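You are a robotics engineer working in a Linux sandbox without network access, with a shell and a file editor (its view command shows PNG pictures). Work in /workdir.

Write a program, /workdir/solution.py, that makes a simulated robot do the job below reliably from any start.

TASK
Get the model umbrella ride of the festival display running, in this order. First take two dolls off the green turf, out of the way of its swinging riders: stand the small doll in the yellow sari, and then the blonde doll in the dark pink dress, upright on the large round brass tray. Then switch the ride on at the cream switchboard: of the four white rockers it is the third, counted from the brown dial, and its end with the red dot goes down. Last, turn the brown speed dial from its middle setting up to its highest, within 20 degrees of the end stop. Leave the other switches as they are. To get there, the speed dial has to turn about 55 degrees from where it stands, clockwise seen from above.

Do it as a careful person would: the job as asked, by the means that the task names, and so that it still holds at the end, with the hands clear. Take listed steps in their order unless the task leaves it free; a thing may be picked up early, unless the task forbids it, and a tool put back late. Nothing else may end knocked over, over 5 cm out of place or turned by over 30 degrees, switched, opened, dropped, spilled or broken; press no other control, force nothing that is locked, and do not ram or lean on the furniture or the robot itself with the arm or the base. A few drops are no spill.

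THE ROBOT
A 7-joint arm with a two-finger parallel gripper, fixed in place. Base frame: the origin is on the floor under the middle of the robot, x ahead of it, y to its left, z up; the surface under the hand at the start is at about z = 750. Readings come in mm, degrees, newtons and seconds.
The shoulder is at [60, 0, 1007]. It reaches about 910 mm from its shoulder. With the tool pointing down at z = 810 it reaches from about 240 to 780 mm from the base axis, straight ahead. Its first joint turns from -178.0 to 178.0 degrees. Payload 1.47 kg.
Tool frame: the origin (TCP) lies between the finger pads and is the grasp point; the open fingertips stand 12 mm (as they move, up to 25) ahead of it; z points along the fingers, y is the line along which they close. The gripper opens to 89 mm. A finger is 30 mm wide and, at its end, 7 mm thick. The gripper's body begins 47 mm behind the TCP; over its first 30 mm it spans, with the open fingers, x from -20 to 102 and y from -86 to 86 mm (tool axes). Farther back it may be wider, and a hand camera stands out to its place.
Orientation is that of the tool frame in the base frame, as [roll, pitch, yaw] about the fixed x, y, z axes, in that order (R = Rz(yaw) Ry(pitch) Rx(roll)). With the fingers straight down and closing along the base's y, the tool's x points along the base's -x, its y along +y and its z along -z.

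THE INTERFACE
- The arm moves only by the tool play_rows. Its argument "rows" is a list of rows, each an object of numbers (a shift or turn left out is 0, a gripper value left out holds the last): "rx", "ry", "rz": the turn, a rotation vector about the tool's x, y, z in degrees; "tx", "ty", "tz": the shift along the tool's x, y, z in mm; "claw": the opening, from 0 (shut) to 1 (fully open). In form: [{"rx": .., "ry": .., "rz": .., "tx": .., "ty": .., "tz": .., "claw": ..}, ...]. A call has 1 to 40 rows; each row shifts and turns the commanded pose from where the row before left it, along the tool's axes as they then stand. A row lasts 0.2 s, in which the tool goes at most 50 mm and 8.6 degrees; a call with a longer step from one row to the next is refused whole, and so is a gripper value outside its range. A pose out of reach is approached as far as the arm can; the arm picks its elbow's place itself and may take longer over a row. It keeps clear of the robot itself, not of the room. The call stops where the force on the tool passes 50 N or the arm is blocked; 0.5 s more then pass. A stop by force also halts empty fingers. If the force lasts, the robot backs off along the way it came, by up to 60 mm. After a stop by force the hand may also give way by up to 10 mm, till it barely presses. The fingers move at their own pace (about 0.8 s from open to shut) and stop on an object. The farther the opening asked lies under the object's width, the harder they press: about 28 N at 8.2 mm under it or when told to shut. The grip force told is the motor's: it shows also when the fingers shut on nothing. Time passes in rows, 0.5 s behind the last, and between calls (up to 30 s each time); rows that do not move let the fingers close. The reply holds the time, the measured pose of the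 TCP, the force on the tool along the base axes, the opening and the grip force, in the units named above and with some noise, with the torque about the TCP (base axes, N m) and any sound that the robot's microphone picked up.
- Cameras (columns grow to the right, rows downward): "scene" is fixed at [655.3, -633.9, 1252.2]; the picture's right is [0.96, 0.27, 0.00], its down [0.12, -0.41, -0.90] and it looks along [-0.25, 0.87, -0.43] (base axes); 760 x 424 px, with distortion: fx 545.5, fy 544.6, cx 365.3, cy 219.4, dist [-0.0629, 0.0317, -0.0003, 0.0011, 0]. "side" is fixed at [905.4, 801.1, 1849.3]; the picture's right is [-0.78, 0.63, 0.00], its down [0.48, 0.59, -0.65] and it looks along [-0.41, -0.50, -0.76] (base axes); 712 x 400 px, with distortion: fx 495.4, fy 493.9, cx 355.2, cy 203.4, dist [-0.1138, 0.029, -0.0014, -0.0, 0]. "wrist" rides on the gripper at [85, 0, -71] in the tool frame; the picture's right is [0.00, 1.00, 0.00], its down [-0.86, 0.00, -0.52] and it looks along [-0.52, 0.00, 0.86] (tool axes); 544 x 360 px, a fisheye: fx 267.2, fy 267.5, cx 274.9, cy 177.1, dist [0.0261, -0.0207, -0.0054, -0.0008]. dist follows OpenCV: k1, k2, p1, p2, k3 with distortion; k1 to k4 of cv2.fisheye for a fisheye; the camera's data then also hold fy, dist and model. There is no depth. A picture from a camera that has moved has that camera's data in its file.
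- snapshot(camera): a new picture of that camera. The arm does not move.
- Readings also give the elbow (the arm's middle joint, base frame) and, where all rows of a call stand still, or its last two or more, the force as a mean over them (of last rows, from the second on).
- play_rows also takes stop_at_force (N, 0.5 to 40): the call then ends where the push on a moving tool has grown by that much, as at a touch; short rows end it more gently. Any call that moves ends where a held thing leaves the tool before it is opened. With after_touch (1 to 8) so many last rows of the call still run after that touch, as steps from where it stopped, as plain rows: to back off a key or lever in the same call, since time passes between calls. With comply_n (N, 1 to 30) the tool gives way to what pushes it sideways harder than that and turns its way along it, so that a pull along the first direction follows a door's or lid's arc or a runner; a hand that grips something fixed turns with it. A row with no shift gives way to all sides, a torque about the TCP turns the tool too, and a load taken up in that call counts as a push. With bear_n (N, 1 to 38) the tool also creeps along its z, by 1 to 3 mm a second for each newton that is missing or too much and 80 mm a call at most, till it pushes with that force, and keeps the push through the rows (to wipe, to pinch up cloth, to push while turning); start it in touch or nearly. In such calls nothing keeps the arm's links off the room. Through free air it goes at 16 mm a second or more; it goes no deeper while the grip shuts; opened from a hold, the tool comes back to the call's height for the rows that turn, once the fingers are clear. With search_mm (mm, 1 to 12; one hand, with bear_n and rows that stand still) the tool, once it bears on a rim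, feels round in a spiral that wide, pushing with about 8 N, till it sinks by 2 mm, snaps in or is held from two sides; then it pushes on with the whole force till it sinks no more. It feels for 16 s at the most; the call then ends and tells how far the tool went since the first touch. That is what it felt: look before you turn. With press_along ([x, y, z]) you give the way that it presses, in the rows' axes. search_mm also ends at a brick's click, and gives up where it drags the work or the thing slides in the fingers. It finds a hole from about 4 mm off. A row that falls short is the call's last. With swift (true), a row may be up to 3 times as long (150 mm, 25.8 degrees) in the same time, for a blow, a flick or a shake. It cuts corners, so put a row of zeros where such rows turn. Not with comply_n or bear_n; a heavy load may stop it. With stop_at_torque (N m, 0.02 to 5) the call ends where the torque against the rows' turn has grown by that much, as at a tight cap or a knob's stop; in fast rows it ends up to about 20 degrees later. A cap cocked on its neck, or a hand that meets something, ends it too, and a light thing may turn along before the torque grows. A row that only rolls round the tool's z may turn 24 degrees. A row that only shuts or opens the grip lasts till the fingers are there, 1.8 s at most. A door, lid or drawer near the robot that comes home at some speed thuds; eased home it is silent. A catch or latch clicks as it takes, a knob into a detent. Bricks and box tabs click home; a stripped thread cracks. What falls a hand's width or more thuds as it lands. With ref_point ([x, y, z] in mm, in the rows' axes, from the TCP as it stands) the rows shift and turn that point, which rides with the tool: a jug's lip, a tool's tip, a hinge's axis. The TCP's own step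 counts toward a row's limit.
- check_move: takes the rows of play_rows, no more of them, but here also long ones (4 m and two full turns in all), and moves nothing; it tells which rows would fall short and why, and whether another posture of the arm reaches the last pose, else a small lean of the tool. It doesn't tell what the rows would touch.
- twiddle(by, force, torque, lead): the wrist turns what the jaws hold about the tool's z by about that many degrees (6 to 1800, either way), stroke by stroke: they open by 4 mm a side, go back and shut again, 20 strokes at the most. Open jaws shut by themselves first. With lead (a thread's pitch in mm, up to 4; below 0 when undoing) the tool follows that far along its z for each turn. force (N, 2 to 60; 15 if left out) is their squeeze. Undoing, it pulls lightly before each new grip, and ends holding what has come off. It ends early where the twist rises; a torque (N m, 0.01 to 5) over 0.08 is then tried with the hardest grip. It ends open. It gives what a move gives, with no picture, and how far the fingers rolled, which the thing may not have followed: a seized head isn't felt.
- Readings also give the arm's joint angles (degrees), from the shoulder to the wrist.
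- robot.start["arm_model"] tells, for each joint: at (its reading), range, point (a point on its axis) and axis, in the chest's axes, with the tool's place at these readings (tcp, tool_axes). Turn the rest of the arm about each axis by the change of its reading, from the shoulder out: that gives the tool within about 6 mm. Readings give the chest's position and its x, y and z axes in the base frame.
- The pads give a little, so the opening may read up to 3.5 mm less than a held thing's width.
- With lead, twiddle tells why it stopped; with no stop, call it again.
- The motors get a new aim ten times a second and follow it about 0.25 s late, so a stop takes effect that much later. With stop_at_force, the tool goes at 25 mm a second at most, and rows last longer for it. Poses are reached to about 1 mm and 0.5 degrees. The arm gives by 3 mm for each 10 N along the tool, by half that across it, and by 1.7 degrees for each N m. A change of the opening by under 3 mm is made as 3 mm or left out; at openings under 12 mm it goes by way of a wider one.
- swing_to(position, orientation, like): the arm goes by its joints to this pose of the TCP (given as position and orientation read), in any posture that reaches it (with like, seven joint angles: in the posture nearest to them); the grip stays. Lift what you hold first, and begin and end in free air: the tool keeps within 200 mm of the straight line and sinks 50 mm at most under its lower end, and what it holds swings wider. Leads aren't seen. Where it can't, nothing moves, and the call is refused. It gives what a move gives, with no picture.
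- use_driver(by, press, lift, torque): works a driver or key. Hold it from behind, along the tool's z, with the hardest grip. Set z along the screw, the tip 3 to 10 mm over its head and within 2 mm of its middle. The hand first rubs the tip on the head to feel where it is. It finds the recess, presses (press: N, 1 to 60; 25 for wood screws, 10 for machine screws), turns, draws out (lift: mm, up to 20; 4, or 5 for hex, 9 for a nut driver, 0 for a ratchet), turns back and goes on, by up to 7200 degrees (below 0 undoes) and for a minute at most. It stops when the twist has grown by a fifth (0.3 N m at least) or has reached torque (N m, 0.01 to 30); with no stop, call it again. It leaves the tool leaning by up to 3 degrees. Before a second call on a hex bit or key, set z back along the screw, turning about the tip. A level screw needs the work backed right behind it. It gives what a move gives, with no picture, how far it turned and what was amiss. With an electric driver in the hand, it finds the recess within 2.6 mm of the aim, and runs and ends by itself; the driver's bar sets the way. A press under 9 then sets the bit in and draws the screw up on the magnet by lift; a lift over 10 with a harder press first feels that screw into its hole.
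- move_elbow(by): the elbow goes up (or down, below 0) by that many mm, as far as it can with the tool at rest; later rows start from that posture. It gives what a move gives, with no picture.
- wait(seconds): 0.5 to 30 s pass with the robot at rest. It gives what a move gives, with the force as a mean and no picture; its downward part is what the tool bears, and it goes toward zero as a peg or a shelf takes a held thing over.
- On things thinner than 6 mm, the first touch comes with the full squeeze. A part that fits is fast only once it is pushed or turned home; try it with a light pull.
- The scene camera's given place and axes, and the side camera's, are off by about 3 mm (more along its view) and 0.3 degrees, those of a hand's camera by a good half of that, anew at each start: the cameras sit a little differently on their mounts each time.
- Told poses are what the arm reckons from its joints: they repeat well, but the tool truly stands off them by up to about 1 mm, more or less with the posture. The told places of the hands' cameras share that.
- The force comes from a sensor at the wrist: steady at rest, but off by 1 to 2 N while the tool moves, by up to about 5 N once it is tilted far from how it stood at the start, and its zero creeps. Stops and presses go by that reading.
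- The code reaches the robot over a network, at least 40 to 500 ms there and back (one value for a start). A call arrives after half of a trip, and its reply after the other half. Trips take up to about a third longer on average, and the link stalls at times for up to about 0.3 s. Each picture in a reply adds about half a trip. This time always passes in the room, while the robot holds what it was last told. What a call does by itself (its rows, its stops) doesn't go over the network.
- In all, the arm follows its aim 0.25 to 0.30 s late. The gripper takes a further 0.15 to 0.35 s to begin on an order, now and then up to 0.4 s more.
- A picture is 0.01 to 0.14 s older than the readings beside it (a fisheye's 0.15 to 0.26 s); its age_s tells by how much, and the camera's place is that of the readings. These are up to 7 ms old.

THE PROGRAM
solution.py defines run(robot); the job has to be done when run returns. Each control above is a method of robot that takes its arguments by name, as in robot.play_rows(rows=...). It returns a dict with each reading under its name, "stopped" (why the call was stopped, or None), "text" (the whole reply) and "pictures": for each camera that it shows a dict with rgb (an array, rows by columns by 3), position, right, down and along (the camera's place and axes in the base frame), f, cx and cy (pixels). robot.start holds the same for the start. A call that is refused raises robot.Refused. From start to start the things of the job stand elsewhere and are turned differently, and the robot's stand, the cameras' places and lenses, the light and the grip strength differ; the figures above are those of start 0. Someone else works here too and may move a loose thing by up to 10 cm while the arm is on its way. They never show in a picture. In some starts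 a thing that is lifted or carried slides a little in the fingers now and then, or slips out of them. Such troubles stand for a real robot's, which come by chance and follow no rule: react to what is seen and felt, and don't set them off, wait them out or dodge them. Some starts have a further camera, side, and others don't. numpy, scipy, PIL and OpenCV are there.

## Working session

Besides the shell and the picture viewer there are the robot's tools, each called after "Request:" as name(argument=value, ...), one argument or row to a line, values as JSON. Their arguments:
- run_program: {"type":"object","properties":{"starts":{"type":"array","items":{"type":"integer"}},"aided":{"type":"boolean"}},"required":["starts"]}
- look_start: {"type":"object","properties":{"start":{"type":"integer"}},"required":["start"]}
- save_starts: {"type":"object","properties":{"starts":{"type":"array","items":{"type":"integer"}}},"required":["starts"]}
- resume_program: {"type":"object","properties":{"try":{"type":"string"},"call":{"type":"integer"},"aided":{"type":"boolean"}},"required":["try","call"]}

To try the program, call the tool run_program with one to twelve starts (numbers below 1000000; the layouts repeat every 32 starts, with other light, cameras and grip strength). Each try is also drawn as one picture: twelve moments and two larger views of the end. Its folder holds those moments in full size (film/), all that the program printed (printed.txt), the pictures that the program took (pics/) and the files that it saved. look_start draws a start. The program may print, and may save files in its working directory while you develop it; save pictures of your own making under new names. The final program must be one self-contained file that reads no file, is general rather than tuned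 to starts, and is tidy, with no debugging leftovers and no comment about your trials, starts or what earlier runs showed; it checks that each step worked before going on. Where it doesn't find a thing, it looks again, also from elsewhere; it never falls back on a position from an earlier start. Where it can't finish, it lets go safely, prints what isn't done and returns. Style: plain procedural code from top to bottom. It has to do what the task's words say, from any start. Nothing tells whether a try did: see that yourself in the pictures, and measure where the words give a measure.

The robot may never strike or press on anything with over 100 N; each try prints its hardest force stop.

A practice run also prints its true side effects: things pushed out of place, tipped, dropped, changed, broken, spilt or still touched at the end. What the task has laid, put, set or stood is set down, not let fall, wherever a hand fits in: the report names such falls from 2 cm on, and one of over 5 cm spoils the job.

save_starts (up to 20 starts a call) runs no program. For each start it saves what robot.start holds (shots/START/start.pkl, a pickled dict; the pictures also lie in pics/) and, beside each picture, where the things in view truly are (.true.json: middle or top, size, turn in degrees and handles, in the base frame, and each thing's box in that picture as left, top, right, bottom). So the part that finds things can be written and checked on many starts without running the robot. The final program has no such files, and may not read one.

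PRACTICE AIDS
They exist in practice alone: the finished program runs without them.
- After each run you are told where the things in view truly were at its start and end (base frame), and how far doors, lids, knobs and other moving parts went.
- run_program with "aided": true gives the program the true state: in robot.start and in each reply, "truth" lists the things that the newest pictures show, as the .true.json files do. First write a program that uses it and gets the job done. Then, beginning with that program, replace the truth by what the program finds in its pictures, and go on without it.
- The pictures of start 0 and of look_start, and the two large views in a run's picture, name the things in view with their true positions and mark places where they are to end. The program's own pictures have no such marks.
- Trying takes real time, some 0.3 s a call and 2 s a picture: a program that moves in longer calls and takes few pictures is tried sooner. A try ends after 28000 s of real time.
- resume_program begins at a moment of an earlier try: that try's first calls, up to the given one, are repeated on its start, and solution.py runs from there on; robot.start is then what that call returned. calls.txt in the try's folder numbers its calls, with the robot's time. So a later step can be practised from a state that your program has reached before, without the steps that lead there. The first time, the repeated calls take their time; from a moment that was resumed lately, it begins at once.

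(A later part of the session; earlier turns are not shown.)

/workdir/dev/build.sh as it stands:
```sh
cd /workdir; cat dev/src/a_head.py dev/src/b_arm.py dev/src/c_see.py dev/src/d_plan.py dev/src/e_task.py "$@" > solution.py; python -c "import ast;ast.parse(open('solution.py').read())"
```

View /workdir/dev/t.png

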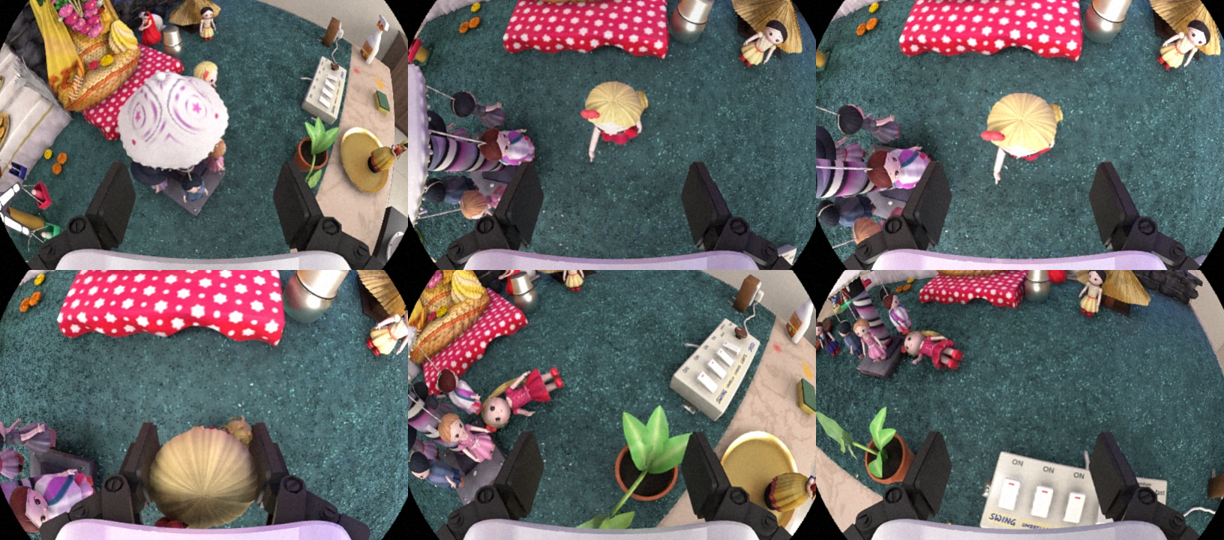

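Request:
run_program(
  starts=[6013,6014,6015,6016,6017,6018,6019,6020,6021,6022],
)

```text
start 6013: the program ran to its end; ended at 270 s after 178 calls; force stops 0; side effects: none; picture: runs/045_start6013/film.png
truly, at the start (base frame, mm): yellow sari doll middle [560.0, 424.0, 841.0], turned 44.0 degrees; large brass tray middle [357.0, -121.0, 760.0], turned -77.0 degrees; blonde doll middle [947.0, -41.0, 842.0], turned -79.0 degrees; umbrella switch middle [574.0, -232.0, 802.0], turned to -0.0 degrees (shut 0.0, open 24.0); speed dial middle [575.0, -393.0, 813.0], turned to 60.0 degrees (shut 0.0, open 120.0); small potted plant middle [573.0, 77.0, 825.0], turned -90.0 degrees
truly, at the end (base frame, mm): yellow sari doll middle [352.0, -169.0, 839.0], turned -122.0 degrees; large brass tray middle [357.0, -121.0, 760.0], turned -77.0 degrees; blonde doll middle [381.0, -72.0, 840.0], turned -180.0 degrees; umbrella switch middle [575.0, -232.0, 802.0], turned to 24.0 degrees (shut 0.0, open 24.0); speed dial middle [575.0, -393.0, 813.0], turned to 114.5 degrees (shut 0.0, open 120.0); blonde doll's right arm middle [413.0, -54.0, 849.0], turned to 61.9 degrees (shut 0.0, open 130.0); blonde doll's left arm middle [358.0, -69.0, 839.0], turned to 6.0 degrees (shut 0.0, open 130.0); carousel switch middle [574.0, -279.0, 802.0], turned to -0.0 degrees (shut 0.0, open 24.0); swing switch middle [574.0, -185.0, 802.0], turned to -0.0 degrees (shut 0.0, open 24.0); lights switch middle [575.0, -326.0, 802.0], turned to 24.0 degrees (shut 0.0, open 24.0)
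truly, parts that move: umbrella switch turns from 0 (shut) to 24 (open) degrees: -0 at the start, -0 to 24 on the way, 24 at the end; speed dial turns from 0 (shut) to 120 (open) degrees: 60 at the start, 60 to 114.5 on the way, 114.5 at the end; carousel switch turns from 0 (shut) to 24 (open) degrees: -0 at the start, -0 to -0 on the way, -0 at the end; lights switch turns from 0 (shut) to 24 (open) degrees: 24 at the start, 24 to 24 on the way, 24 at the end; swing switch turns from 0 (shut) to 24 (open) degrees: -0 at the start, -0 to -0 on the way, -0 at the end; canopy tassel turns from -60 (shut) to 60 (open) degrees: 0 at the start, 0 to 0 on the way, 0 at the end; umbrella ride canopy turns from 0 (shut) to 360 (open) degrees: -0 at the start, -0 to 2685.3 on the way, 2685.3 at the end; rose-frocked doll rider turns from -70 (shut) to 70 (open) degrees: -0 at the start, -0 to 8.1 on the way, 3.2 at the end
The job is done.

start 6014: the program ran to its end; ended at 312 s after 217 calls; force stops 0; side effects: none; picture: runs/045_start6014/film.png
truly, at the start (base frame, mm): yellow sari doll middle [661.0, 192.0, 841.0], turned -149.0 degrees; large brass tray middle [359.0, -197.0, 760.0], turned -45.0 degrees; blonde doll middle [903.0, -168.0, 842.0], turned 51.0 degrees; umbrella switch middle [574.0, -432.0, 802.0], turned to -0.0 degrees (shut 0.0, open 24.0); speed dial middle [575.0, -593.0, 813.0], turned to 60.0 degrees (shut 0.0, open 120.0); swing switch middle [574.0, -385.0, 802.0], turned to -0.0 degrees (shut 0.0, open 24.0); carousel switch middle [574.0, -479.0, 802.0], turned to -0.0 degrees (shut 0.0, open 24.0); small potted plant middle [632.0, -214.0, 825.0], turned -90.0 degrees; lights switch middle [575.0, -526.0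, 802.0], turned to 24.0 degrees (shut 0.0, open 24.0); sponge middle [300.0, -640.0, 766.0]
truly, at the end (base frame, mm): yellow sari doll middle [351.0, -245.0, 839.0], turned 61.0 degrees; large brass tray middle [359.0, -197.0, 760.0], turned -45.0 degrees; blonde doll middle [375.0, -144.0, 840.0], turned -86.0 degrees; umbrella switch middle [575.0, -432.0, 802.0], turned to 24.0 degrees (shut 0.0, open 24.0); speed dial middle [575.0, -593.0, 813.0], turned to 114.0 degrees (shut 0.0, open 120.0); blonde doll's left arm middle [373.0, -167.0, 839.0], turned to 6.0 degrees (shut 0.0, open 130.0); blonde doll's right arm middle [354.0, -113.0, 849.0], turned to 61.9 degrees (shut 0.0, open 130.0); swing switch middle [574.0, -385.0, 802.0], turned to -0.0 degrees (shut 0.0, open 24.0)
truly, parts that move: umbrella switch turns from 0 (shut) to 24 (open) degrees: -0 at the start, -0 to 24 on the way, 24 at the end; speed dial turns from 0 (shut) to 120 (open) degrees: 60 at the start, 60 to 114 on the way, 114 at the end; swing switch turns from 0 (shut) to 24 (open) degrees: -0 at the start, -0 to -0 on the way, -0 at the end; carousel switch turns from 0 (shut) to 24 (open) degrees: -0 at the start, -0 to -0 on the way, -0 at the end; lights switch turns from 0 (shut) to 24 (open) degrees: 24 at the start, 24 to 24 on the way, 24 at the end; canopy tassel turns from -60 (shut) to 60 (open) degrees: 0 at the start, 0 to 2.3 on the way, 2.3 at the end; umbrella ride canopy turns from 0 (shut) to 360 (open) degrees: -0 at the start, -0 to 2607.6 on the way, 2607.6 at the end; rose-frocked doll rider turns from -70 (shut) to 70 (open) degrees: -0 at the start, -0 to 7.8 on the way, 3.2 at the end
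The job is done.

start 6015: the program ran to its end; ended at 266 s after 177 calls; force stops 2, the hardest at 50 N; side effects: none; picture: runs/045_start6015/film.png
truly, at the start (base frame, mm): yellow sari doll middle [647.0, 576.0, 841.0], turned -17.0 degrees; large brass tray middle [368.0, 260.0, 760.0], turned 134.0 degrees; blonde doll middle [749.0, 318.0, 842.0], turned -165.0 degrees; umbrella switch middle [624.0, 68.0, 802.0], turned to -0.0 degrees (shut 0.0, open 24.0); speed dial middle [625.0, -93.0, 813.0], turned to 60.0 degrees (shut 0.0, open 120.0); small potted plant middle [623.0, 394.0, 825.0], turned -90.0 degrees; swing switch middle [625.0, 115.0, 802.0], turned to -0.0 degrees (shut 0.0, open 24.0)
truly, at the end (base frame, mm): yellow sari doll middle [365.0, 306.0, 839.0], turned -70.0 degrees; large brass tray middle [368.0, 260.0, 760.0], turned 134.0 degrees; blonde doll middle [377.0, 200.0, 840.0], turned -60.0 degrees; umbrella switch middle [626.0, 68.0, 802.0], turned to 24.0 degrees (shut 0.0, open 24.0); speed dial middle [625.0, -93.0, 813.0], turned to 115.3 degrees (shut 0.0, open 120.0); lights switch middle [626.0, -26.0, 802.0], turned to 24.0 degrees (shut 0.0, open 24.0); carousel switch middle [624.0, 21.0, 802.0], turned to -0.0 degrees (shut 0.0, open 24.0); blonde doll's left arm middle [385.0, 180.0, 839.0], turned to 6.0 degrees (shut 0.0, open 130.0); swing switch middle [625.0, 115.0, 802.0], turned to -0.0 degrees (shut 0.0, open 24.0); sponge middle [350.0, -140.0, 766.0]
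truly, parts that move: umbrella switch turns from 0 (shut) to 24 (open) degrees: -0 at the start, -0 to 24 on the way, 24 at the end; speed dial turns from 0 (shut) to 120 (open) degrees: 60 at the start, 60 to 115.3 on the way, 115.3 at the end; swing switch turns from 0 (shut) to 24 (open) degrees: -0 at the start, -0 to -0 on the way, -0 at the end; spray bottle trigger turns from 0 (shut) to 20 (open) degrees: -0 at the start, -0 to -0 on the way, -0 at the end; lights switch turns from 0 (shut) to 24 (open) degrees: 24 at the start, 24 to 24 on the way, 24 at the end; carousel switch turns from 0 (shut) to 24 (open) degrees: -0 at the start, -0 to -0 on the way, -0 at the end; umbrella ride canopy turns from 0 (shut) to 360 (open) degrees: -0 at the start, -0 to 1489 on the way, 1489 at the end; blonde doll's left arm turns from 0 (shut) to 130 (open) degrees: 6 at the start, 6 to 6 on the way, 6 at the end
The job is done.

start 6016: the program ran to its end; ended at 317 s after 218 calls; force stops 0; side effects: none; picture: runs/045_start6016/film.png
truly, at the start (base frame, mm): yellow sari doll middle [690.0, 356.0, 841.0], turned -89.0 degrees; large brass tray middle [329.0, 372.0, 760.0], turned -178.0 degrees; blonde doll middle [664.0, 60.0, 842.0], turned 87.0 degrees; umbrella switch middle [574.0, 18.0, 802.0], turned to -0.0 degrees (shut 0.0, open 24.0); speed dial middle [575.0, -143.0, 813.0], turned to 60.0 degrees (shut 0.0, open 120.0); small potted plant middle [541.0, 236.0, 825.0], turned -90.0 degrees
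truly, at the end (base frame, mm): yellow sari doll middle [304.0, 412.0, 839.0], turned -14.0 degrees; large brass tray middle [329.0, 372.0, 760.0], turned -178.0 degrees; blonde doll middle [355.0, 324.0, 840.0], turned 56.0 degrees; umbrella switch middle [576.0, 18.0, 802.0], turned to 24.0 degrees (shut 0.0, open 24.0); speed dial middle [575.0, -143.0, 813.0], turned to 113.7 degrees (shut 0.0, open 120.0); lights switch middle [576.0, -76.0, 802.0], turned to 24.0 degrees (shut 0.0, open 24.0); carousel switch middle [574.0, -29.0, 802.0], turned to -0.0 degrees (shut 0.0, open 24.0); swing switch middle [574.0, 65.0, 802.0], turned to -0.0 degrees (shut 0.0, open 24.0)
truly, parts that move: umbrella switch turns from 0 (shut) to 24 (open) degrees: -0 at the start, -0 to 24 on the way, 24 at the end; speed dial turns from 0 (shut) to 120 (open) degrees: 60 at the start, 60 to 113.7 on the way, 113.7 at the end; lights switch turns from 0 (shut) to 24 (open) degrees: 24 at the start, 24 to 24 on the way, 24 at the end; carousel switch turns from 0 (shut) to 24 (open) degrees: -0 at the start, -0 to -0 on the way, -0 at the end; blonde doll's right arm turns from 0 (shut) to 130 (open) degrees: 62 at the start, 61.9 to 62 on the way, 61.9 at the end; swing switch turns from 0 (shut) to 24 (open) degrees: -0 at the start, -0 to -0 on the way, -0 at the end; blonde doll's left arm turns from 0 (shut) to 130 (open) degrees: 6 at the start, 6 to 6 on the way, 6 at the end; umbrella ride canopy turns from 0 (shut) to 360 (open) degrees: -0 at the start, -0 to 2528.7 on the way, 2528.7 at the end
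The job is done.

start 6017: the program ran to its end; ended at 304 s after 188 calls; force stops 0; side effects: none; picture: runs/045_start6017/film.png
truly, at the start (base frame, mm): yellow sari doll middle [656.0, 614.0, 841.0], turned -142.0 degrees; large brass tray middle [317.0, 358.0, 760.0], turned 5.0 degrees; blonde doll middle [849.0, 289.0, 842.0], turned 164.0 degrees; umbrella switch middle [574.0, 68.0, 802.0], turned to -0.0 degrees (shut 0.0, open 24.0); speed dial middle [575.0, -93.0, 813.0], turned to 60.0 degrees (shut 0.0, open 120.0); carousel switch middle [574.0, 21.0, 802.0], turned to -0.0 degrees (shut 0.0, open 24.0); lights switch middle [576.0, -26.0, 802.0], turned to 24.0 degrees (shut 0.0, open 24.0); swing switch middle [575.0, 115.0, 802.0], turned to -0.0 degrees (shut 0.0, open 24.0); small potted plant middle [525.0, 286.0, 825.0], turned -90.0 degrees; sponge middle [300.0, -140.0, 766.0]
truly, at the end (base frame, mm): yellow sari doll middle [291.0, 394.0, 839.0], turned 170.0 degrees; large brass tray middle [317.0, 358.0, 760.0], turned 5.0 degrees; blonde doll middle [367.0, 322.0, 840.0], turned -46.0 degrees; umbrella switch middle [576.0, 68.0, 802.0], turned to 24.0 degrees (shut 0.0, open 24.0); speed dial middle [575.0, -93.0, 813.0], turned to 114.7 degrees (shut 0.0, open 120.0); lights switch middle [576.0, -26.0, 802.0], turned to 24.0 degrees (shut 0.0, open 24.0); carousel switch middle [574.0, 21.0, 802.0], turned to -0.0 degrees (shut 0.0, open 24.0); swing switch middle [575.0, 115.0, 802.0], turned to -0.0 degrees (shut 0.0, open 24.0)
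truly, parts that move: umbrella switch turns from 0 (shut) to 24 (open) degrees: -0 at the start, -0 to 24 on the way, 24 at the end; speed dial turns from 0 (shut) to 120 (open) degrees: 60 at the start, 60 to 114.7 on the way, 114.7 at the end; carousel switch turns from 0 (shut) to 24 (open) degrees: -0 at the start, -0 to -0 on the way, -0 at the end; lights switch turns from 0 (shut) to 24 (open) degrees: 24 at the start, 24 to 24 on the way, 24 at the end; swing switch turns from 0 (shut) to 24 (open) degrees: -0 at the start, -0 to -0 on the way, -0 at the end; spray bottle trigger turns from 0 (shut) to 20 (open) degrees: -0 at the start, -0 to -0 on the way, -0 at the end; umbrella ride canopy turns from 0 (shut) to 360 (open) degrees: -0 at the start, -0 to 1780.9 on the way, 1780.9 at the end; rose-frocked doll rider turns from -70 (shut) to 70 (open) degrees: -0 at the start, -0.4 to 3.2 on the way, 3.2 at the end
The job is done.

start 6018: the program ran to its end; ended at 285 s after 185 calls; force stops 0; side effects: none; picture: runs/045_start6018/film.png
truly, at the start (base frame, mm): yellow sari doll middle [622.0, 311.0, 841.0], turned -40.0 degrees; large brass tray middle [302.0, -194.0, 760.0], turned -93.0 degrees; blonde doll middle [883.0, -121.0, 842.0], turned -26.0 degrees; umbrella switch middle [574.0, -332.0, 802.0], turned to -0.0 degrees (shut 0.0, open 24.0); speed dial middle [575.0, -493.0, 813.0], turned to 60.0 degrees (shut 0.0, open 120.0); umbrella ride canopy middle [812.0, 119.0, 1041.0], turned to -0.0 degrees (shut 0.0, open 360.0); clay dancer figurine middle [541.0, 437.0, 823.0], turned 2.0 degrees; blue-frocked doll rider middle [756.0, 159.0, 868.0], turned to -0.0 degrees (shut -70.0, open 70.0)
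truly, at the end (base frame, mm): yellow sari doll middle [266.0, -231.0, 839.0], turned -22.0 degrees; large brass tray middle [302.0, -194.0, 760.0], turned -93.0 degrees; blonde doll middle [326.0, -147.0, 840.0], turned -177.0 degrees; umbrella switch middle [575.0, -332.0, 802.0], turned to 24.0 degrees (shut 0.0, open 24.0); speed dial middle [575.0, -493.0, 813.0], turned to 114.4 degrees (shut 0.0, open 120.0); blonde doll's right arm middle [357.0, -127.0, 849.0], turned to 61.9 degrees (shut 0.0, open 130.0); blonde doll's left arm middle [304.0, -145.0, 839.0], turned to 6.0 degrees (shut 0.0, open 130.0); swing switch middle [574.0, -285.0, 802.0], turned to -0.0 degrees (shut 0.0, open 24.0); carousel switch middle [574.0, -379.0, 802.0], turned to -0.0 degrees (shut 0.0, open 24.0); lights switch middle [575.0, -426.0, 802.0], turned to 24.0 degrees (shut 0.0, open 24.0)
truly, parts that move: umbrella switch turns from 0 (shut) to 24 (open) degrees: -0 at the start, -0 to 24 on the way, 24 at the end; speed dial turns from 0 (shut) to 120 (open) degrees: 60 at the start, 60 to 114.4 on the way, 114.4 at the end; umbrella ride canopy turns from 0 (shut) to 360 (open) degrees: -0 at the start, -0 to 2351.8 on the way, 2351.8 at the end; blue-frocked doll rider turns from -70 (shut) to 70 (open) degrees: -0 at the start, -0 to 3.2 on the way, 3.2 at the end; swing switch turns from 0 (shut) to 24 (open) degrees: -0 at the start, -0 to -0 on the way, -0 at the end; carousel switch turns from 0 (shut) to 24 (open) degrees: -0 at the start, -0 to -0 on the way, -0 at the end; lights switch turns from 0 (shut) to 24 (open) degrees: 24 at the start, 24 to 24 on the way, 24 at the end; canopy tassel turns from -60 (shut) to 60 (open) degrees: 0 at the start, 0 to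 0 on the way, 0 at the end
The job is done.

start 6019: the program ran to its end; ended at 351 s after 180 calls; force stops 0; side effects: none; picture: runs/045_start6019/film.png
truly, at the start (base frame, mm): yellow sari doll middle [544.0, 532.0, 841.0], turned -77.0 degrees; large brass tray middle [371.0, 136.0, 760.0], turned 11.0 degrees; blonde doll middle [876.0, 310.0, 842.0], turned 134.0 degrees; umbrella switch middle [574.0, 18.0, 802.0], turned to -0.0 degrees (shut 0.0, open 24.0); speed dial middle [575.0, -143.0, 813.0], turned to 60.0 degrees (shut 0.0, open 120.0); small potted plant middle [620.0, 236.0, 825.0], turned -90.0 degrees; rose-frocked doll rider middle [756.0, 428.0, 868.0], turned to -0.0 degrees (shut -70.0, open 70.0)
truly, at the end (base frame, mm): yellow sari doll middle [376.0, 193.0, 839.0], turned 152.0 degrees; large brass tray middle [371.0, 136.0, 760.0], turned 11.0 degrees; blonde doll middle [381.0, 77.0, 840.0], turned -96.0 degrees; umbrella switch middle [576.0, 18.0, 802.0], turned to 24.0 degrees (shut 0.0, open 24.0); speed dial middle [575.0, -143.0, 813.0], turned to 113.7 degrees (shut 0.0, open 120.0); blonde doll's left arm middle [375.0, 55.0, 839.0], turned to 6.0 degrees (shut 0.0, open 130.0); lights switch middle [576.0, -76.0, 802.0], turned to 24.0 degrees (shut 0.0, open 24.0); carousel switch middle [574.0, -29.0, 802.0], turned to -0.0 degrees (shut 0.0, open 24.0); blonde doll's right arm middle [366.0, 111.0, 849.0], turned to 61.2 degrees (shut 0.0, open 130.0); swing switch middle [574.0, 65.0, 802.0], turned to -0.0 degrees (shut 0.0, open 24.0)
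truly, parts that move: umbrella switch turns from 0 (shut) to 24 (open) degrees: -0 at the start, -0 to 24 on the way, 24 at the end; speed dial turns from 0 (shut) to 120 (open) degrees: 60 at the start, 59.8 to 113.7 on the way, 113.7 at the end; rose-frocked doll rider turns from -70 (shut) to 70 (open) degrees: -0 at the start, -0 to 5.6 on the way, 3.2 at the end; spray bottle trigger turns from 0 (shut) to 20 (open) degrees: -0 at the start, -0 to -0 on the way, -0 at the end; lights switch turns from 0 (shut) to 24 (open) degrees: 24 at the start, 24 to 24 on the way, 24 at the end; carousel switch turns from 0 (shut) to 24 (open) degrees: -0 at the start, -0 to -0 on the way, -0 at the end; swing switch turns from 0 (shut) to 24 (open) degrees: -0 at the start, -0 to -0 on the way, -0 at the end; umbrella ride canopy turns from 0 (shut) to 360 (open) degrees: -0 at the start, -0 to 2507.3 on the way, 2507.3 at the end
The job is done.

start 6020: the program ran to its end; ended at 456 s after 286 calls; force stops 0; side effects: none; picture: runs/045_start6020/film.png
truly, at the start (base frame, mm): yellow sari doll middle [711.0, 444.0, 841.0], turned 100.0 degrees; large brass tray middle [357.0, -144.0, 760.0], turned -96.0 degrees; blonde doll middle [859.0, -115.0, 842.0], turned -80.0 degrees; umbrella switch middle [624.0, -282.0, 802.0], turned to -0.0 degrees (shut 0.0, open 24.0); speed dial middle [625.0, -443.0, 813.0], turned to 60.0 degrees (shut 0.0, open 120.0); small potted plant middle [623.0, 35.0, 825.0], turned -90.0 degrees; swing switch middle [624.0, -235.0, 802.0], turned to -0.0 degrees (shut 0.0, open 24.0)
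truly, at the end (base frame, mm): yellow sari doll middle [346.0, -192.0, 839.0], turned 145.0 degrees; large brass tray middle [357.0, -144.0, 760.0], turned -96.0 degrees; blonde doll middle [368.0, -89.0, 840.0], turned -73.0 degrees; umbrella switch middle [625.0, -282.0, 802.0], turned to 24.0 degrees (shut 0.0, open 24.0); speed dial middle [625.0, -443.0, 813.0], turned to 115.9 degrees (shut 0.0, open 120.0); blonde doll's left arm middle [371.0, -112.0, 839.0], turned to 5.5 degrees (shut 0.0, open 130.0); blonde doll's right arm middle [343.0, -63.0, 846.0], turned to 49.1 degrees (shut 0.0, open 130.0); swing switch middle [624.0, -235.0, 802.0], turned to -0.0 degrees (shut 0.0, open 24.0); carousel switch middle [624.0, -329.0, 802.0], turned to -0.0 degrees (shut 0.0, open 24.0)
truly, parts that move: umbrella switch turns from 0 (shut) to 24 (open) degrees: -0 at the start, -0 to 24 on the way, 24 at the end; speed dial turns from 0 (shut) to 120 (open) degrees: 60 at the start, 60 to 115.9 on the way, 115.9 at the end; swing switch turns from 0 (shut) to 24 (open) degrees: -0 at the start, -0 to -0 on the way, -0 at the end; canopy tassel turns from -60 (shut) to 60 (open) degrees: 0 at the start, 0 to 0 on the way, 0 at the end; umbrella ride canopy turns from 0 (shut) to 360 (open) degrees: -0 at the start, -0 to 2528.1 on the way, 2528.1 at the end; blue-frocked doll rider turns from -70 (shut) to 70 (open) degrees: -0 at the start, -0 to 3.2 on the way, 3.2 at the end; rose-frocked doll rider turns from -70 (shut) to 70 (open) degrees: -0 at the start, -1.1 to 3.2 on the way, 3.2 at the end; black-hatted doll rider turns from -70 (shut) to 70 (open) degrees: 0 at the start, 0 to 3.6 on the way, 3.6 at the end
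The job is done.

start 6021: the program ran to its end; ended at 286 s after 188 calls; force stops 0; side effects: none; picture: runs/045_start6021/film.png
truly, at the start (base frame, mm): yellow sari doll middle [559.0, 419.0, 841.0], turned 75.0 degrees; large brass tray middle [312.0, 386.0, 760.0], turned 154.0 degrees; blonde doll middle [864.0, 61.0, 842.0], turned 170.0 degrees; umbrella switch middle [574.0, 18.0, 802.0], turned to -0.0 degrees (shut 0.0, open 24.0); speed dial middle [575.0, -143.0, 813.0], turned to 60.0 degrees (shut 0.0, open 120.0); swing switch middle [574.0, 65.0, 802.0], turned to -0.0 degrees (shut 0.0, open 24.0); small potted plant middle [658.0, 237.0, 825.0], turned -90.0 degrees; canopy tassel middle [767.0, 417.0, 1005.0], turned to 0.0 degrees (shut -60.0, open 60.0); carousel switch middle [574.0, -29.0, 802.0], turned to -0.0 degrees (shut 0.0, open 24.0)
truly, at the end (base frame, mm): yellow sari doll middle [275.0, 401.0, 839.0], turned 48.0 degrees; large brass tray middle [312.0, 386.0, 760.0], turned 154.0 degrees; blonde doll middle [369.0, 347.0, 840.0], turned -27.0 degrees; umbrella switch middle [576.0, 18.0, 802.0], turned to 24.0 degrees (shut 0.0, open 24.0); speed dial middle [575.0, -143.0, 813.0], turned to 113.6 degrees (shut 0.0, open 120.0); lights switch middle [576.0, -76.0, 802.0], turned to 24.0 degrees (shut 0.0, open 24.0); carousel switch middle [574.0, -29.0, 802.0], turned to -0.0 degrees (shut 0.0, open 24.0); swing switch middle [574.0, 65.0, 802.0], turned to -0.0 degrees (shut 0.0, open 24.0)
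truly, parts that move: umbrella switch turns from 0 (shut) to 24 (open) degrees: -0 at the start, -0 to 24 on the way, 24 at the end; speed dial turns from 0 (shut) to 120 (open) degrees: 60 at the start, 59.8 to 113.6 on the way, 113.6 at the end; swing switch turns from 0 (shut) to 24 (open) degrees: -0 at the start, -0 to -0 on the way, -0 at the end; canopy tassel turns from -60 (shut) to 60 (open) degrees: 0 at the start, 0 to 2.3 on the way, 2.3 at the end; carousel switch turns from 0 (shut) to 24 (open) degrees: -0 at the start, -0 to -0 on the way, -0 at the end; lights switch turns from 0 (shut) to 24 (open) degrees: 24 at the start, 24 to 24 on the way, 24 at the end; umbrella ride canopy turns from 0 (shut) to 360 (open) degrees: -0 at the start, -0 to 2419.1 on the way, 2419.1 at the end; blue-frocked doll rider turns from -70 (shut) to 70 (open) degrees: -0 at the start, -0 to 9.8 on the way, 3.2 at the end
The job is done.

start 6022: the program ran to its end; ended at 469 s after 278 calls; force stops 0; side effects: none; picture: runs/045_start6022/film.png
truly, at the start (base frame, mm): yellow sari doll middle [609.0, 333.0, 841.0], turned 124.0 degrees; large brass tray middle [298.0, 103.0, 760.0], turned 177.0 degrees; blonde doll middle [779.0, 6.0, 842.0], turned 38.0 degrees; umbrella switch middle [574.0, -232.0, 802.0], turned to -0.0 degrees (shut 0.0, open 24.0); speed dial middle [575.0, -393.0, 813.0], turned to 60.0 degrees (shut 0.0, open 120.0); small potted plant middle [535.0, -14.0, 825.0], turned -90.0 degrees
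truly, at the end (base frame, mm): yellow sari doll middle [256.0, 156.0, 839.0], turned -151.0 degrees; large brass tray middle [264.0, 105.0, 760.0], turned 175.0 degrees; blonde doll middle [269.0, 55.0, 840.0], turned 143.0 degrees; umbrella switch middle [575.0, -232.0, 802.0], turned to 24.0 degrees (shut 0.0, open 24.0); speed dial middle [575.0, -393.0, 813.0], turned to 114.4 degrees (shut 0.0, open 120.0); carousel switch middle [574.0, -279.0, 802.0], turned to -0.0 degrees (shut 0.0, open 24.0); lights switch middle [575.0, -326.0, 802.0], turned to 24.0 degrees (shut 0.0, open 24.0); swing switch middle [574.0, -185.0, 802.0], turned to -0.0 degrees (shut 0.0, open 24.0); small potted plant middle [505.0, -12.0, 825.0], turned -61.0 degrees
truly, parts that move: umbrella switch turns from 0 (shut) to 24 (open) degrees: -0 at the start, -0 to 24 on the way, 24 at the end; speed dial turns from 0 (shut) to 120 (open) degrees: 60 at the start, 60 to 114.4 on the way, 114.4 at the end; carousel switch turns from 0 (shut) to 24 (open) degrees: -0 at the start, -0 to -0 on the way, -0 at the end; lights switch turns from 0 (shut) to 24 (open) degrees: 24 at the start, 24 to 24 on the way, 24 at the end; swing switch turns from 0 (shut) to 24 (open) degrees: -0 at the start, -0 to -0 on the way, -0 at the end; blonde doll's right arm turns from 0 (shut) to 130 (open) degrees: 62 at the start, 52.1 to 62 on the way, 52.1 at the end; canopy tassel turns from -60 (shut) to 60 (open) degrees: 0 at the start, 0 to 0 on the way, 0 at the end; umbrella ride canopy turns from 0 (shut) to 360 (open) degrees: -0 at the start, -0 to 2255.1 on the way, 2255.1 at the end
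The job is done.
```

View /workdir/runs/045_start6022/film.png

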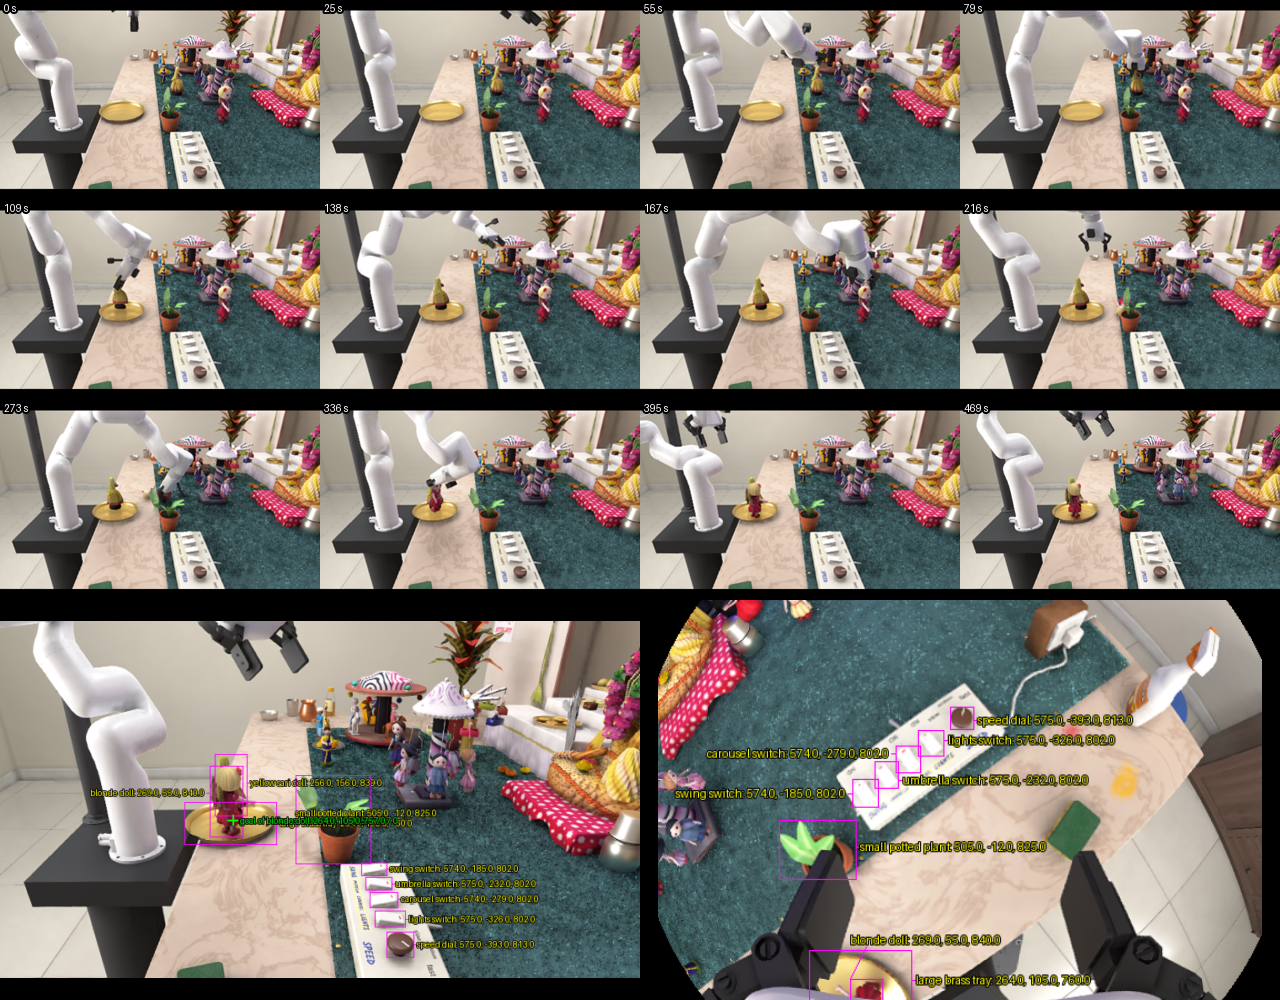

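```bash
cd /workdir/runs/045_start6022; grep -n snapshot calls.txt | awk '{print $1,$2}' | tr '\n' ';'; ls pics | grep png | tr '\n' ' '; cat printed.txt
```

```text
4:4 6.0;7:7 9.1;10:10 12.9;13:13 15.9;16:16 19.1;19:19 22.1;22:22 26.0;25:25 29.1;30:30 46.0;37:37 56.8;44:44 65.8;47:47 69.6;64:64 102.7;74:74 122.0;78:78 126.5;85:85 139.1;92:92 150.2;99:99 162.2;102:102 165.2;113:113 181.9;125:125 208.1;129:129 213.0;136:136 224.6;140:140 234.0;143:143 238.4;165:165 287.5;169:169 292.4;176:176 308.2;179:179 312.1;193:193 337.3;197:197 347.2;222:222 381.7;229:229 391.4;236:236 403.9;254:254 432.0;256:256 433.5;263:263 444.2;276:276 466.1;000_scene.png 000_side.png 000_wrist.png 005_wrist.png 008_wrist.png 012_wrist.png 015_wrist.png 019_wrist.png 022_wrist.png 026_wrist.png 029_wrist.png 035_wrist.png 044_wrist.png 052_wrist.png 056_wrist.png 078_wrist.png 091_wrist.png 095_wrist.png 104_wrist.png 112_wrist.png 120_wrist.png 123_wrist.png 136_wrist.png 150_wrist.png 154_wrist.png 162_wrist.png 167_wrist.png 170_wrist.png 196_wrist.png 200_wrist.png 208_wrist.png 211_wrist.png 227_wrist.png 231_wrist.png 258_wrist.png 265_wrist.png 273_wrist.png 292_wrist.png 294_wrist.png 302_wrist.png 316_wrist.png The job is done.
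```

```bash
cd /workdir/runs/045_start6022; python - <<'E'
from PIL import Image,ImageDraw
fs=['136','150','154','162','167','170','196','200','208','211','227','231']
im=Image.new('RGB',(544*4,1080))
for k,f in enumerate(fs):
    p=Image.open(f'pics/{f}_wrist.png').convert('RGB'); ImageDraw.Draw(p).text((10,10),f,fill='yellow'); im.paste(p,(544*(k%4),360*(k//4)))
im.resize((1632,810)).save('/workdir/dev/t.png')
E
sed -n 113,200p calls.txt | tr '\n' ';'
```

```text
113 181.9 s snapshot;114 184.5 s play_rows;115 185.7 s wait;116 186.4 s check_move;117 193.4 s play_rows;118 200.1 s play_rows;119 201.3 s play_rows;120 201.5 s check_move;121 203.4 s play_rows;122 204.0 s check_move;123 206.7 s play_rows;124 207.9 s wait;125 208.1 s snapshot;126 208.8 s check_move;127 211.6 s play_rows;128 212.8 s wait;129 213.0 s snapshot;130 215.6 s check_move;131 217.1 s play_rows;132 219.3 s swing_to;133 219.6 s check_move;134 223.2 s play_rows;135 224.4 s wait;136 224.6 s snapshot;137 230.2 s check_move;138 232.6 s play_rows;139 233.8 s wait;140 234.0 s snapshot;141 237.0 s play_rows;142 238.2 s wait;143 238.4 s snapshot;144 241.2 s play_rows;145 244.4 s play_rows;146 245.3 s play_rows;147 247.1 s play_rows;148 248.7 s play_rows;149 250.2 s play_rows;150 252.2 s play_rows;151 253.4 s play_rows;152 255.6 s play_rows;153 256.8 s wait;154 258.6 s check_move;155 267.4 s play_rows;156 268.6 s wait;157 272.6 s play_rows;158 277.6 s play_rows;159 278.7 s play_rows;160 278.9 s check_move;161 281.0 s play_rows;162 281.6 s check_move;163 286.1 s play_rows;164 287.3 s wait;165 287.5 s snapshot;166 288.2 s check_move;167 290.9 s play_rows;168 292.1 s wait;169 292.4 s snapshot;170 295.5 s check_move;171 298.8 s play_rows;172 302.6 s swing_to;173 302.9 s check_move;174 306.9 s play_rows;175 308.0 s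 wait;176 308.2 s snapshot;177 310.6 s play_rows;178 311.9 s wait;179 312.1 s snapshot;180 314.8 s play_rows;181 317.7 s play_rows;182 318.7 s play_rows;183 320.2 s play_rows;184 321.7 s play_rows;185 323.5 s play_rows;186 325.2 s play_rows;187 326.4 s play_rows;188 328.6 s play_rows;189 329.8 s wait;190 330.4 s check_move;191 335.9 s play_rows;192 337.1 s wait;193 337.3 s snapshot;194 338.7 s check_move;195 345.9 s play_rows;196 347.0 s wait;197 347.2 s snapshot;198 348.7 s wait;199 354.2 s play_rows;200 358.8 s play_rows;
```

View /workdir/dev/t.png

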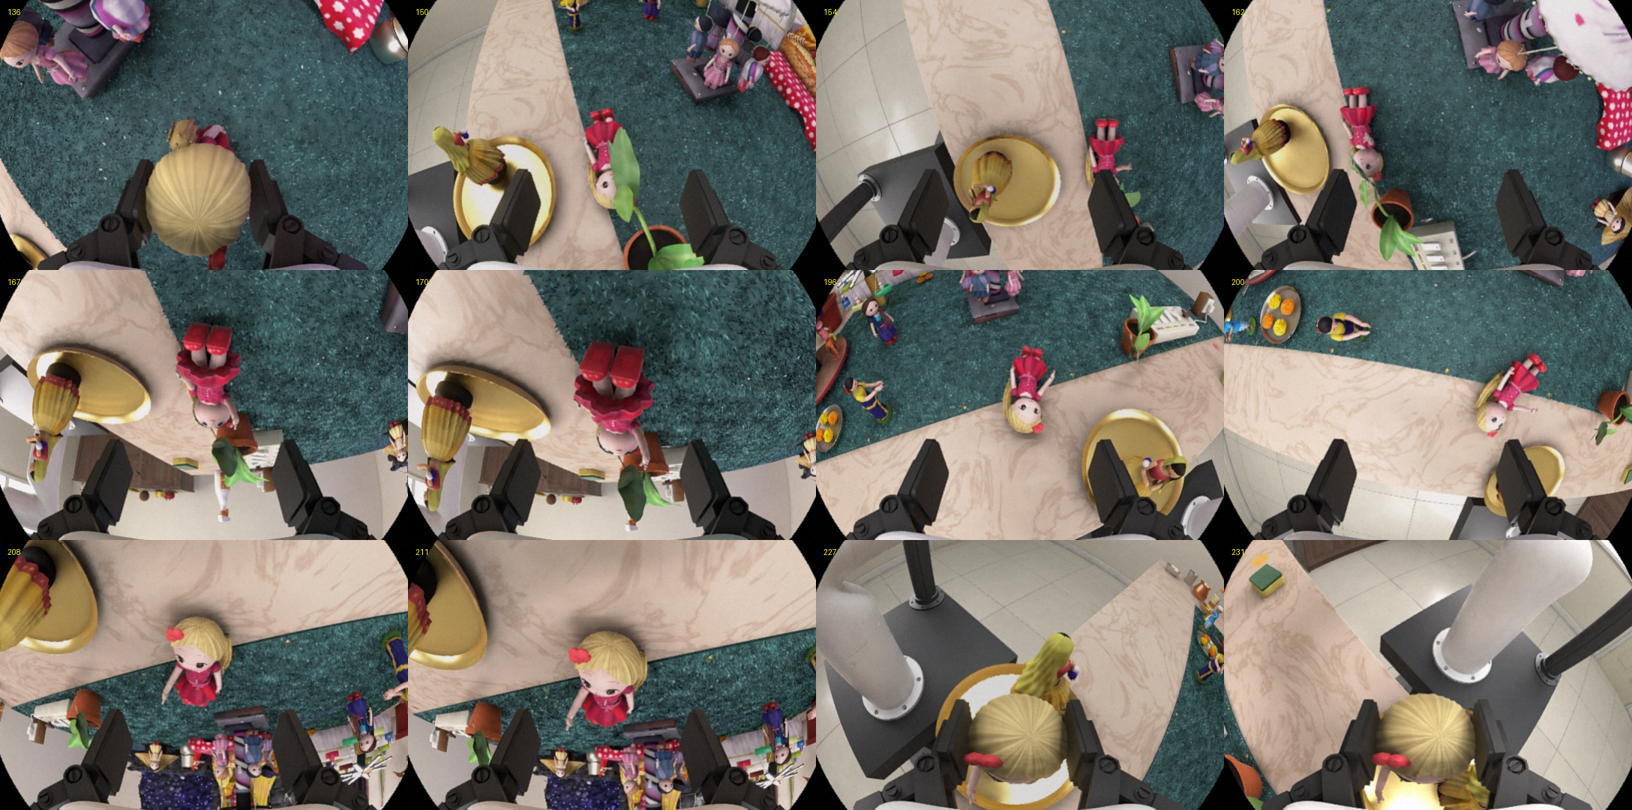

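```bash
cd /workdir; sh dev/build.sh dev/spy.py
```

```text
(no output)
```

Request:
run_program(
  starts=[6022],
  aided=true,
)

```text
start 6022: the program ran to its end; ended at 313 s after 194 calls; force stops 1, the hardest at 50 N; side effects: none; picture: runs/046_start6022/film.png
truly, at the start (base frame, mm): yellow sari doll middle [609.0, 333.0, 841.0], turned 124.0 degrees; large brass tray middle [298.0, 103.0, 760.0], turned 177.0 degrees; blonde doll middle [779.0, 6.0, 842.0], turned 38.0 degrees; umbrella switch middle [574.0, -232.0, 802.0], turned to -0.0 degrees (shut 0.0, open 24.0); speed dial middle [575.0, -393.0, 813.0], turned to 60.0 degrees (shut 0.0, open 120.0); small potted plant middle [535.0, -14.0, 825.0], turned -90.0 degrees
truly, at the end (base frame, mm): yellow sari doll middle [285.0, 152.0, 839.0], turned -150.0 degrees; large brass tray middle [298.0, 103.0, 760.0], turned 177.0 degrees; blonde doll middle [324.0, 67.0, 840.0], turned 142.0 degrees; umbrella switch middle [575.0, -232.0, 802.0], turned to 24.0 degrees (shut 0.0, open 24.0); speed dial middle [575.0, -393.0, 813.0], turned to 114.3 degrees (shut 0.0, open 120.0); carousel switch middle [574.0, -279.0, 802.0], turned to -0.0 degrees (shut 0.0, open 24.0); swing switch middle [574.0, -185.0, 802.0], turned to -0.0 degrees (shut 0.0, open 24.0); lights switch middle [575.0, -326.0, 802.0], turned to 24.0 degrees (shut 0.0, open 24.0); small potted plant middle [535.0, -14.0, 825.0], turned -90.0 degrees
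truly, parts that move: umbrella switch turns from 0 (shut) to 24 (open) degrees: -0 at the start, -0 to 24 on the way, 24 at the end; speed dial turns from 0 (shut) to 120 (open) degrees: 60 at the start, 60 to 114.3 on the way, 114.3 at the end; carousel switch turns from 0 (shut) to 24 (open) degrees: -0 at the start, -0 to -0 on the way, -0 at the end; lights switch turns from 0 (shut) to 24 (open) degrees: 24 at the start, 24 to 24 on the way, 24 at the end; swing switch turns from 0 (shut) to 24 (open) degrees: -0 at the start, -0 to -0 on the way, -0 at the end; blonde doll's right arm turns from 0 (shut) to 130 (open) degrees: 62 at the start, 61.9 to 62 on the way, 61.9 at the end; canopy tassel turns from -60 (shut) to 60 (open) degrees: 0 at the start, 0 to 0 on the way, 0 at the end; umbrella ride canopy turns from 0 (shut) to 360 (open) degrees: -0 at the start, -0 to 3046.1 on the way, 3046.1 at the end
The job is done.
```

```bash
cd /workdir; cat > solution.py <<'E'
import numpy as np
def run(robot):
    r=robot.start
    print({k:r[k] for k in ('position','orientation','gripper_width','wrist_force','stopped','joint angles') if k in r})
    seen={}
    for cam in ('scene','wrist'):
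        s=robot.snapshot(camera=cam)
        for t in s.get('truth') or []: seen[t['name']]=t
    for n in ('large brass tray','small potted plant','blonde doll','yellow sari doll'):
        t=seen.get(n)
        if t: print(n,t['centre'],t['yaw'],t.get('tilt'))
E
```

```text
(no output)
```

Request:
resume_program(
  try="045_start6022",
  call=153,
  aided=true,
)

```text
start 6022: the program ran to its end; ended at 258 s after 2 calls; force stops 0; side effects: doll pink tipped; doll pink is still touched; picture: runs/047_start6022/film.png
truly, at the start (base frame, mm): yellow sari doll middle [609.0, 333.0, 841.0], turned 124.0 degrees; large brass tray middle [298.0, 103.0, 760.0], turned 177.0 degrees; blonde doll middle [779.0, 6.0, 842.0], turned 38.0 degrees; umbrella switch middle [574.0, -232.0, 802.0], turned to -0.0 degrees (shut 0.0, open 24.0); speed dial middle [575.0, -393.0, 813.0], turned to 60.0 degrees (shut 0.0, open 120.0); small potted plant middle [535.0, -14.0, 825.0], turned -90.0 degrees
truly, at the end (base frame, mm): yellow sari doll middle [287.0, 153.0, 839.0], turned -148.0 degrees; large brass tray middle [298.0, 103.0, 760.0], turned 177.0 degrees; blonde doll middle [510.0, 104.0, 813.0], turned 172.0 degrees; umbrella switch middle [574.0, -232.0, 802.0], turned to -0.0 degrees (shut 0.0, open 24.0); speed dial middle [575.0, -393.0, 813.0], turned to 60.0 degrees (shut 0.0, open 120.0); blonde doll's left arm middle [488.0, 107.0, 810.0], turned to 4.4 degrees (shut 0.0, open 130.0); blonde doll's right arm middle [536.0, 90.0, 835.0], turned to 53.8 degrees (shut 0.0, open 130.0); small potted plant middle [530.0, -13.0, 825.0], turned -86.0 degrees; rose-frocked doll rider middle [756.0, 178.0, 868.0], turned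 to -0.0 degrees (shut -70.0, open 70.0); blue-frocked doll rider middle [756.0, 259.0, 868.0], turned to -0.0 degrees (shut -70.0, open 70.0); floral-frocked doll rider middle [833.0, 153.0, 868.0], turned to -0.0 degrees (shut -70.0, open 70.0); swing switch middle [574.0, -185.0, 802.0], turned to -0.0 degrees (shut 0.0, open 24.0); black-hatted doll rider middle [833.0, 284.0, 884.0], turned to 0.0 degrees (shut -70.0, open 70.0); umbrella ride canopy middle [812.0, 219.0, 1041.0], turned to -0.0 degrees (shut 0.0, open 360.0); grey-frocked doll rider middle [881.0, 219.0, 868.0], turned to -0.0 degrees (shut -70.0, open 70.0); clay dancer figurine middle [541.0, 537.0, 823.0], turned 2.0 degrees
truly, parts that move: umbrella switch turns from 0 (shut) to 24 (open) degrees: -0 at the start, -0 to -0 on the way, -0 at the end; speed dial turns from 0 (shut) to 120 (open) degrees: 60 at the start, 60 to 60 on the way, 60 at the end; carousel switch turns from 0 (shut) to 24 (open) degrees: -0 at the start, -0 to -0 on the way, -0 at the end; lights switch turns from 0 (shut) to 24 (open) degrees: 24 at the start, 24 to 24 on the way, 24 at the end; swing switch turns from 0 (shut) to 24 (open) degrees: -0 at the start, -0 to -0 on the way, -0 at the end; blonde doll's right arm turns from 0 (shut) to 130 (open) degrees: 62 at the start, 53.8 to 62 on the way, 53.8 at the end; umbrella ride canopy turns from 0 (shut) to 360 (open) degrees: -0 at the start, -0 to -0 on the way, -0 at the end; rose-frocked doll rider turns from -70 (shut) to 70 (open) degrees: -0 at the start, -0 to -0 on the way, -0 at the end
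{'position': [512.8, 143.5, 823.5], 'orientation': [179.6, 30.0, 76.9], 'gripper_width': 64.5, 'wrist_force': [0.0, 0.1, -1.8], 'stopped': None, 'joint angles': [23.7, 26.2, 4.5, 107.2, -26.2, 69.4, -34.7]}
large brass tray [298.0, 103.0, 760.0] 177.0 0
small potted plant [530.0, -13.0, 825.0] -86.0 0
blonde doll [510.0, 104.0, 813.0] 172.0 100
yellow sari doll [287.0, 153.0, 839.0] -148.0 0
```

Request:
resume_program(
  try="045_start6022",
  call=155,
  aided=true,
)

```text
start 6022: the program ran to its end; ended at 268 s after 2 calls; force stops 0; side effects: doll pink tipped; doll pink is still touched; picture: runs/048_start6022/film.png
truly, at the start (base frame, mm): yellow sari doll middle [609.0, 333.0, 841.0], turned 124.0 degrees; large brass tray middle [298.0, 103.0, 760.0], turned 177.0 degrees; blonde doll middle [779.0, 6.0, 842.0], turned 38.0 degrees; umbrella switch middle [574.0, -232.0, 802.0], turned to -0.0 degrees (shut 0.0, open 24.0); speed dial middle [575.0, -393.0, 813.0], turned to 60.0 degrees (shut 0.0, open 120.0); small potted plant middle [535.0, -14.0, 825.0], turned -90.0 degrees
truly, at the end (base frame, mm): yellow sari doll middle [256.0, 156.0, 839.0], turned -151.0 degrees; large brass tray middle [264.0, 105.0, 760.0], turned 175.0 degrees; blonde doll middle [485.0, 250.0, 801.0], turned 52.0 degrees; umbrella switch middle [574.0, -232.0, 802.0], turned to -0.0 degrees (shut 0.0, open 24.0); speed dial middle [575.0, -393.0, 813.0], turned to 60.0 degrees (shut 0.0, open 120.0); blonde doll's left arm middle [498.0, 268.0, 798.0], turned to 4.3 degrees (shut 0.0, open 130.0); blonde doll's right arm middle [457.0, 236.0, 820.0], turned to 53.8 degrees (shut 0.0, open 130.0); blue-frocked doll rider middle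 [756.0, 259.0, 868.0], turned to -0.0 degrees (shut -70.0, open 70.0); rose-frocked doll rider middle [756.0, 178.0, 868.0], turned to -0.0 degrees (shut -70.0, open 70.0); small potted plant middle [505.0, -12.0, 825.0], turned -61.0 degrees; clay dancer figurine middle [541.0, 537.0, 823.0], turned 2.0 degrees; black-hatted doll rider middle [833.0, 284.0, 884.0], turned to 0.0 degrees (shut -70.0, open 70.0); floral-frocked doll rider middle [833.0, 153.0, 868.0], turned to -0.0 degrees (shut -70.0, open 70.0); umbrella ride canopy middle [812.0, 219.0, 1041.0], turned to -0.0 degrees (shut 0.0, open 360.0); grey-frocked doll rider middle [881.0, 219.0, 868.0], turned to -0.0 degrees (shut -70.0, open 70.0); purple-frocked doll's left arm middle [803.0, 527.0, 841.0], turned to 8.0 degrees (shut 0.0, open 130.0)
truly, parts that move: umbrella switch turns from 0 (shut) to 24 (open) degrees: -0 at the start, -0 to -0 on the way, -0 at the end; speed dial turns from 0 (shut) to 120 (open) degrees: 60 at the start, 60 to 60 on the way, 60 at the end; blonde doll's left arm turns from 0 (shut) to 130 (open) degrees: 4.4 at the start, 4.3 to 4.4 on the way, 4.3 at the end; blonde doll's right arm turns from 0 (shut) to 130 (open) degrees: 53.8 at the start, 53.8 to 53.8 on the way, 53.8 at the end; rose-frocked doll rider turns from -70 (shut) to 70 (open) degrees: -0 at the start, -0 to -0 on the way, -0 at the end; blue-frocked doll rider turns from -70 (shut) to 70 (open) degrees: -0 at the start, -0 to -0 on the way, -0 at the end; floral-frocked doll rider turns from -70 (shut) to 70 (open) degrees: -0 at the start, -0 to -0 on the way, -0 at the end; swing switch turns from 0 (shut) to 24 (open) degrees: -0 at the start, -0 to -0 on the way, -0 at the end
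{'position': [516.4, 233.8, 825.5], 'orientation': [179.5, 29.8, -42.9], 'gripper_width': 63.3, 'wrist_force': [0.1, 0.2, -0.3], 'stopped': None, 'joint angles': [19.2, 29.7, -2.8, 101.7, 28.7, 68.1, 43.8]}
large brass tray [264.0, 105.0, 760.0] 175.0 0
small potted plant [505.0, -12.0, 825.0] -61.0 0
blonde doll [485.0, 250.0, 801.0] 52.0 116
yellow sari doll [256.0, 156.0, 839.0] -151.0 0
```

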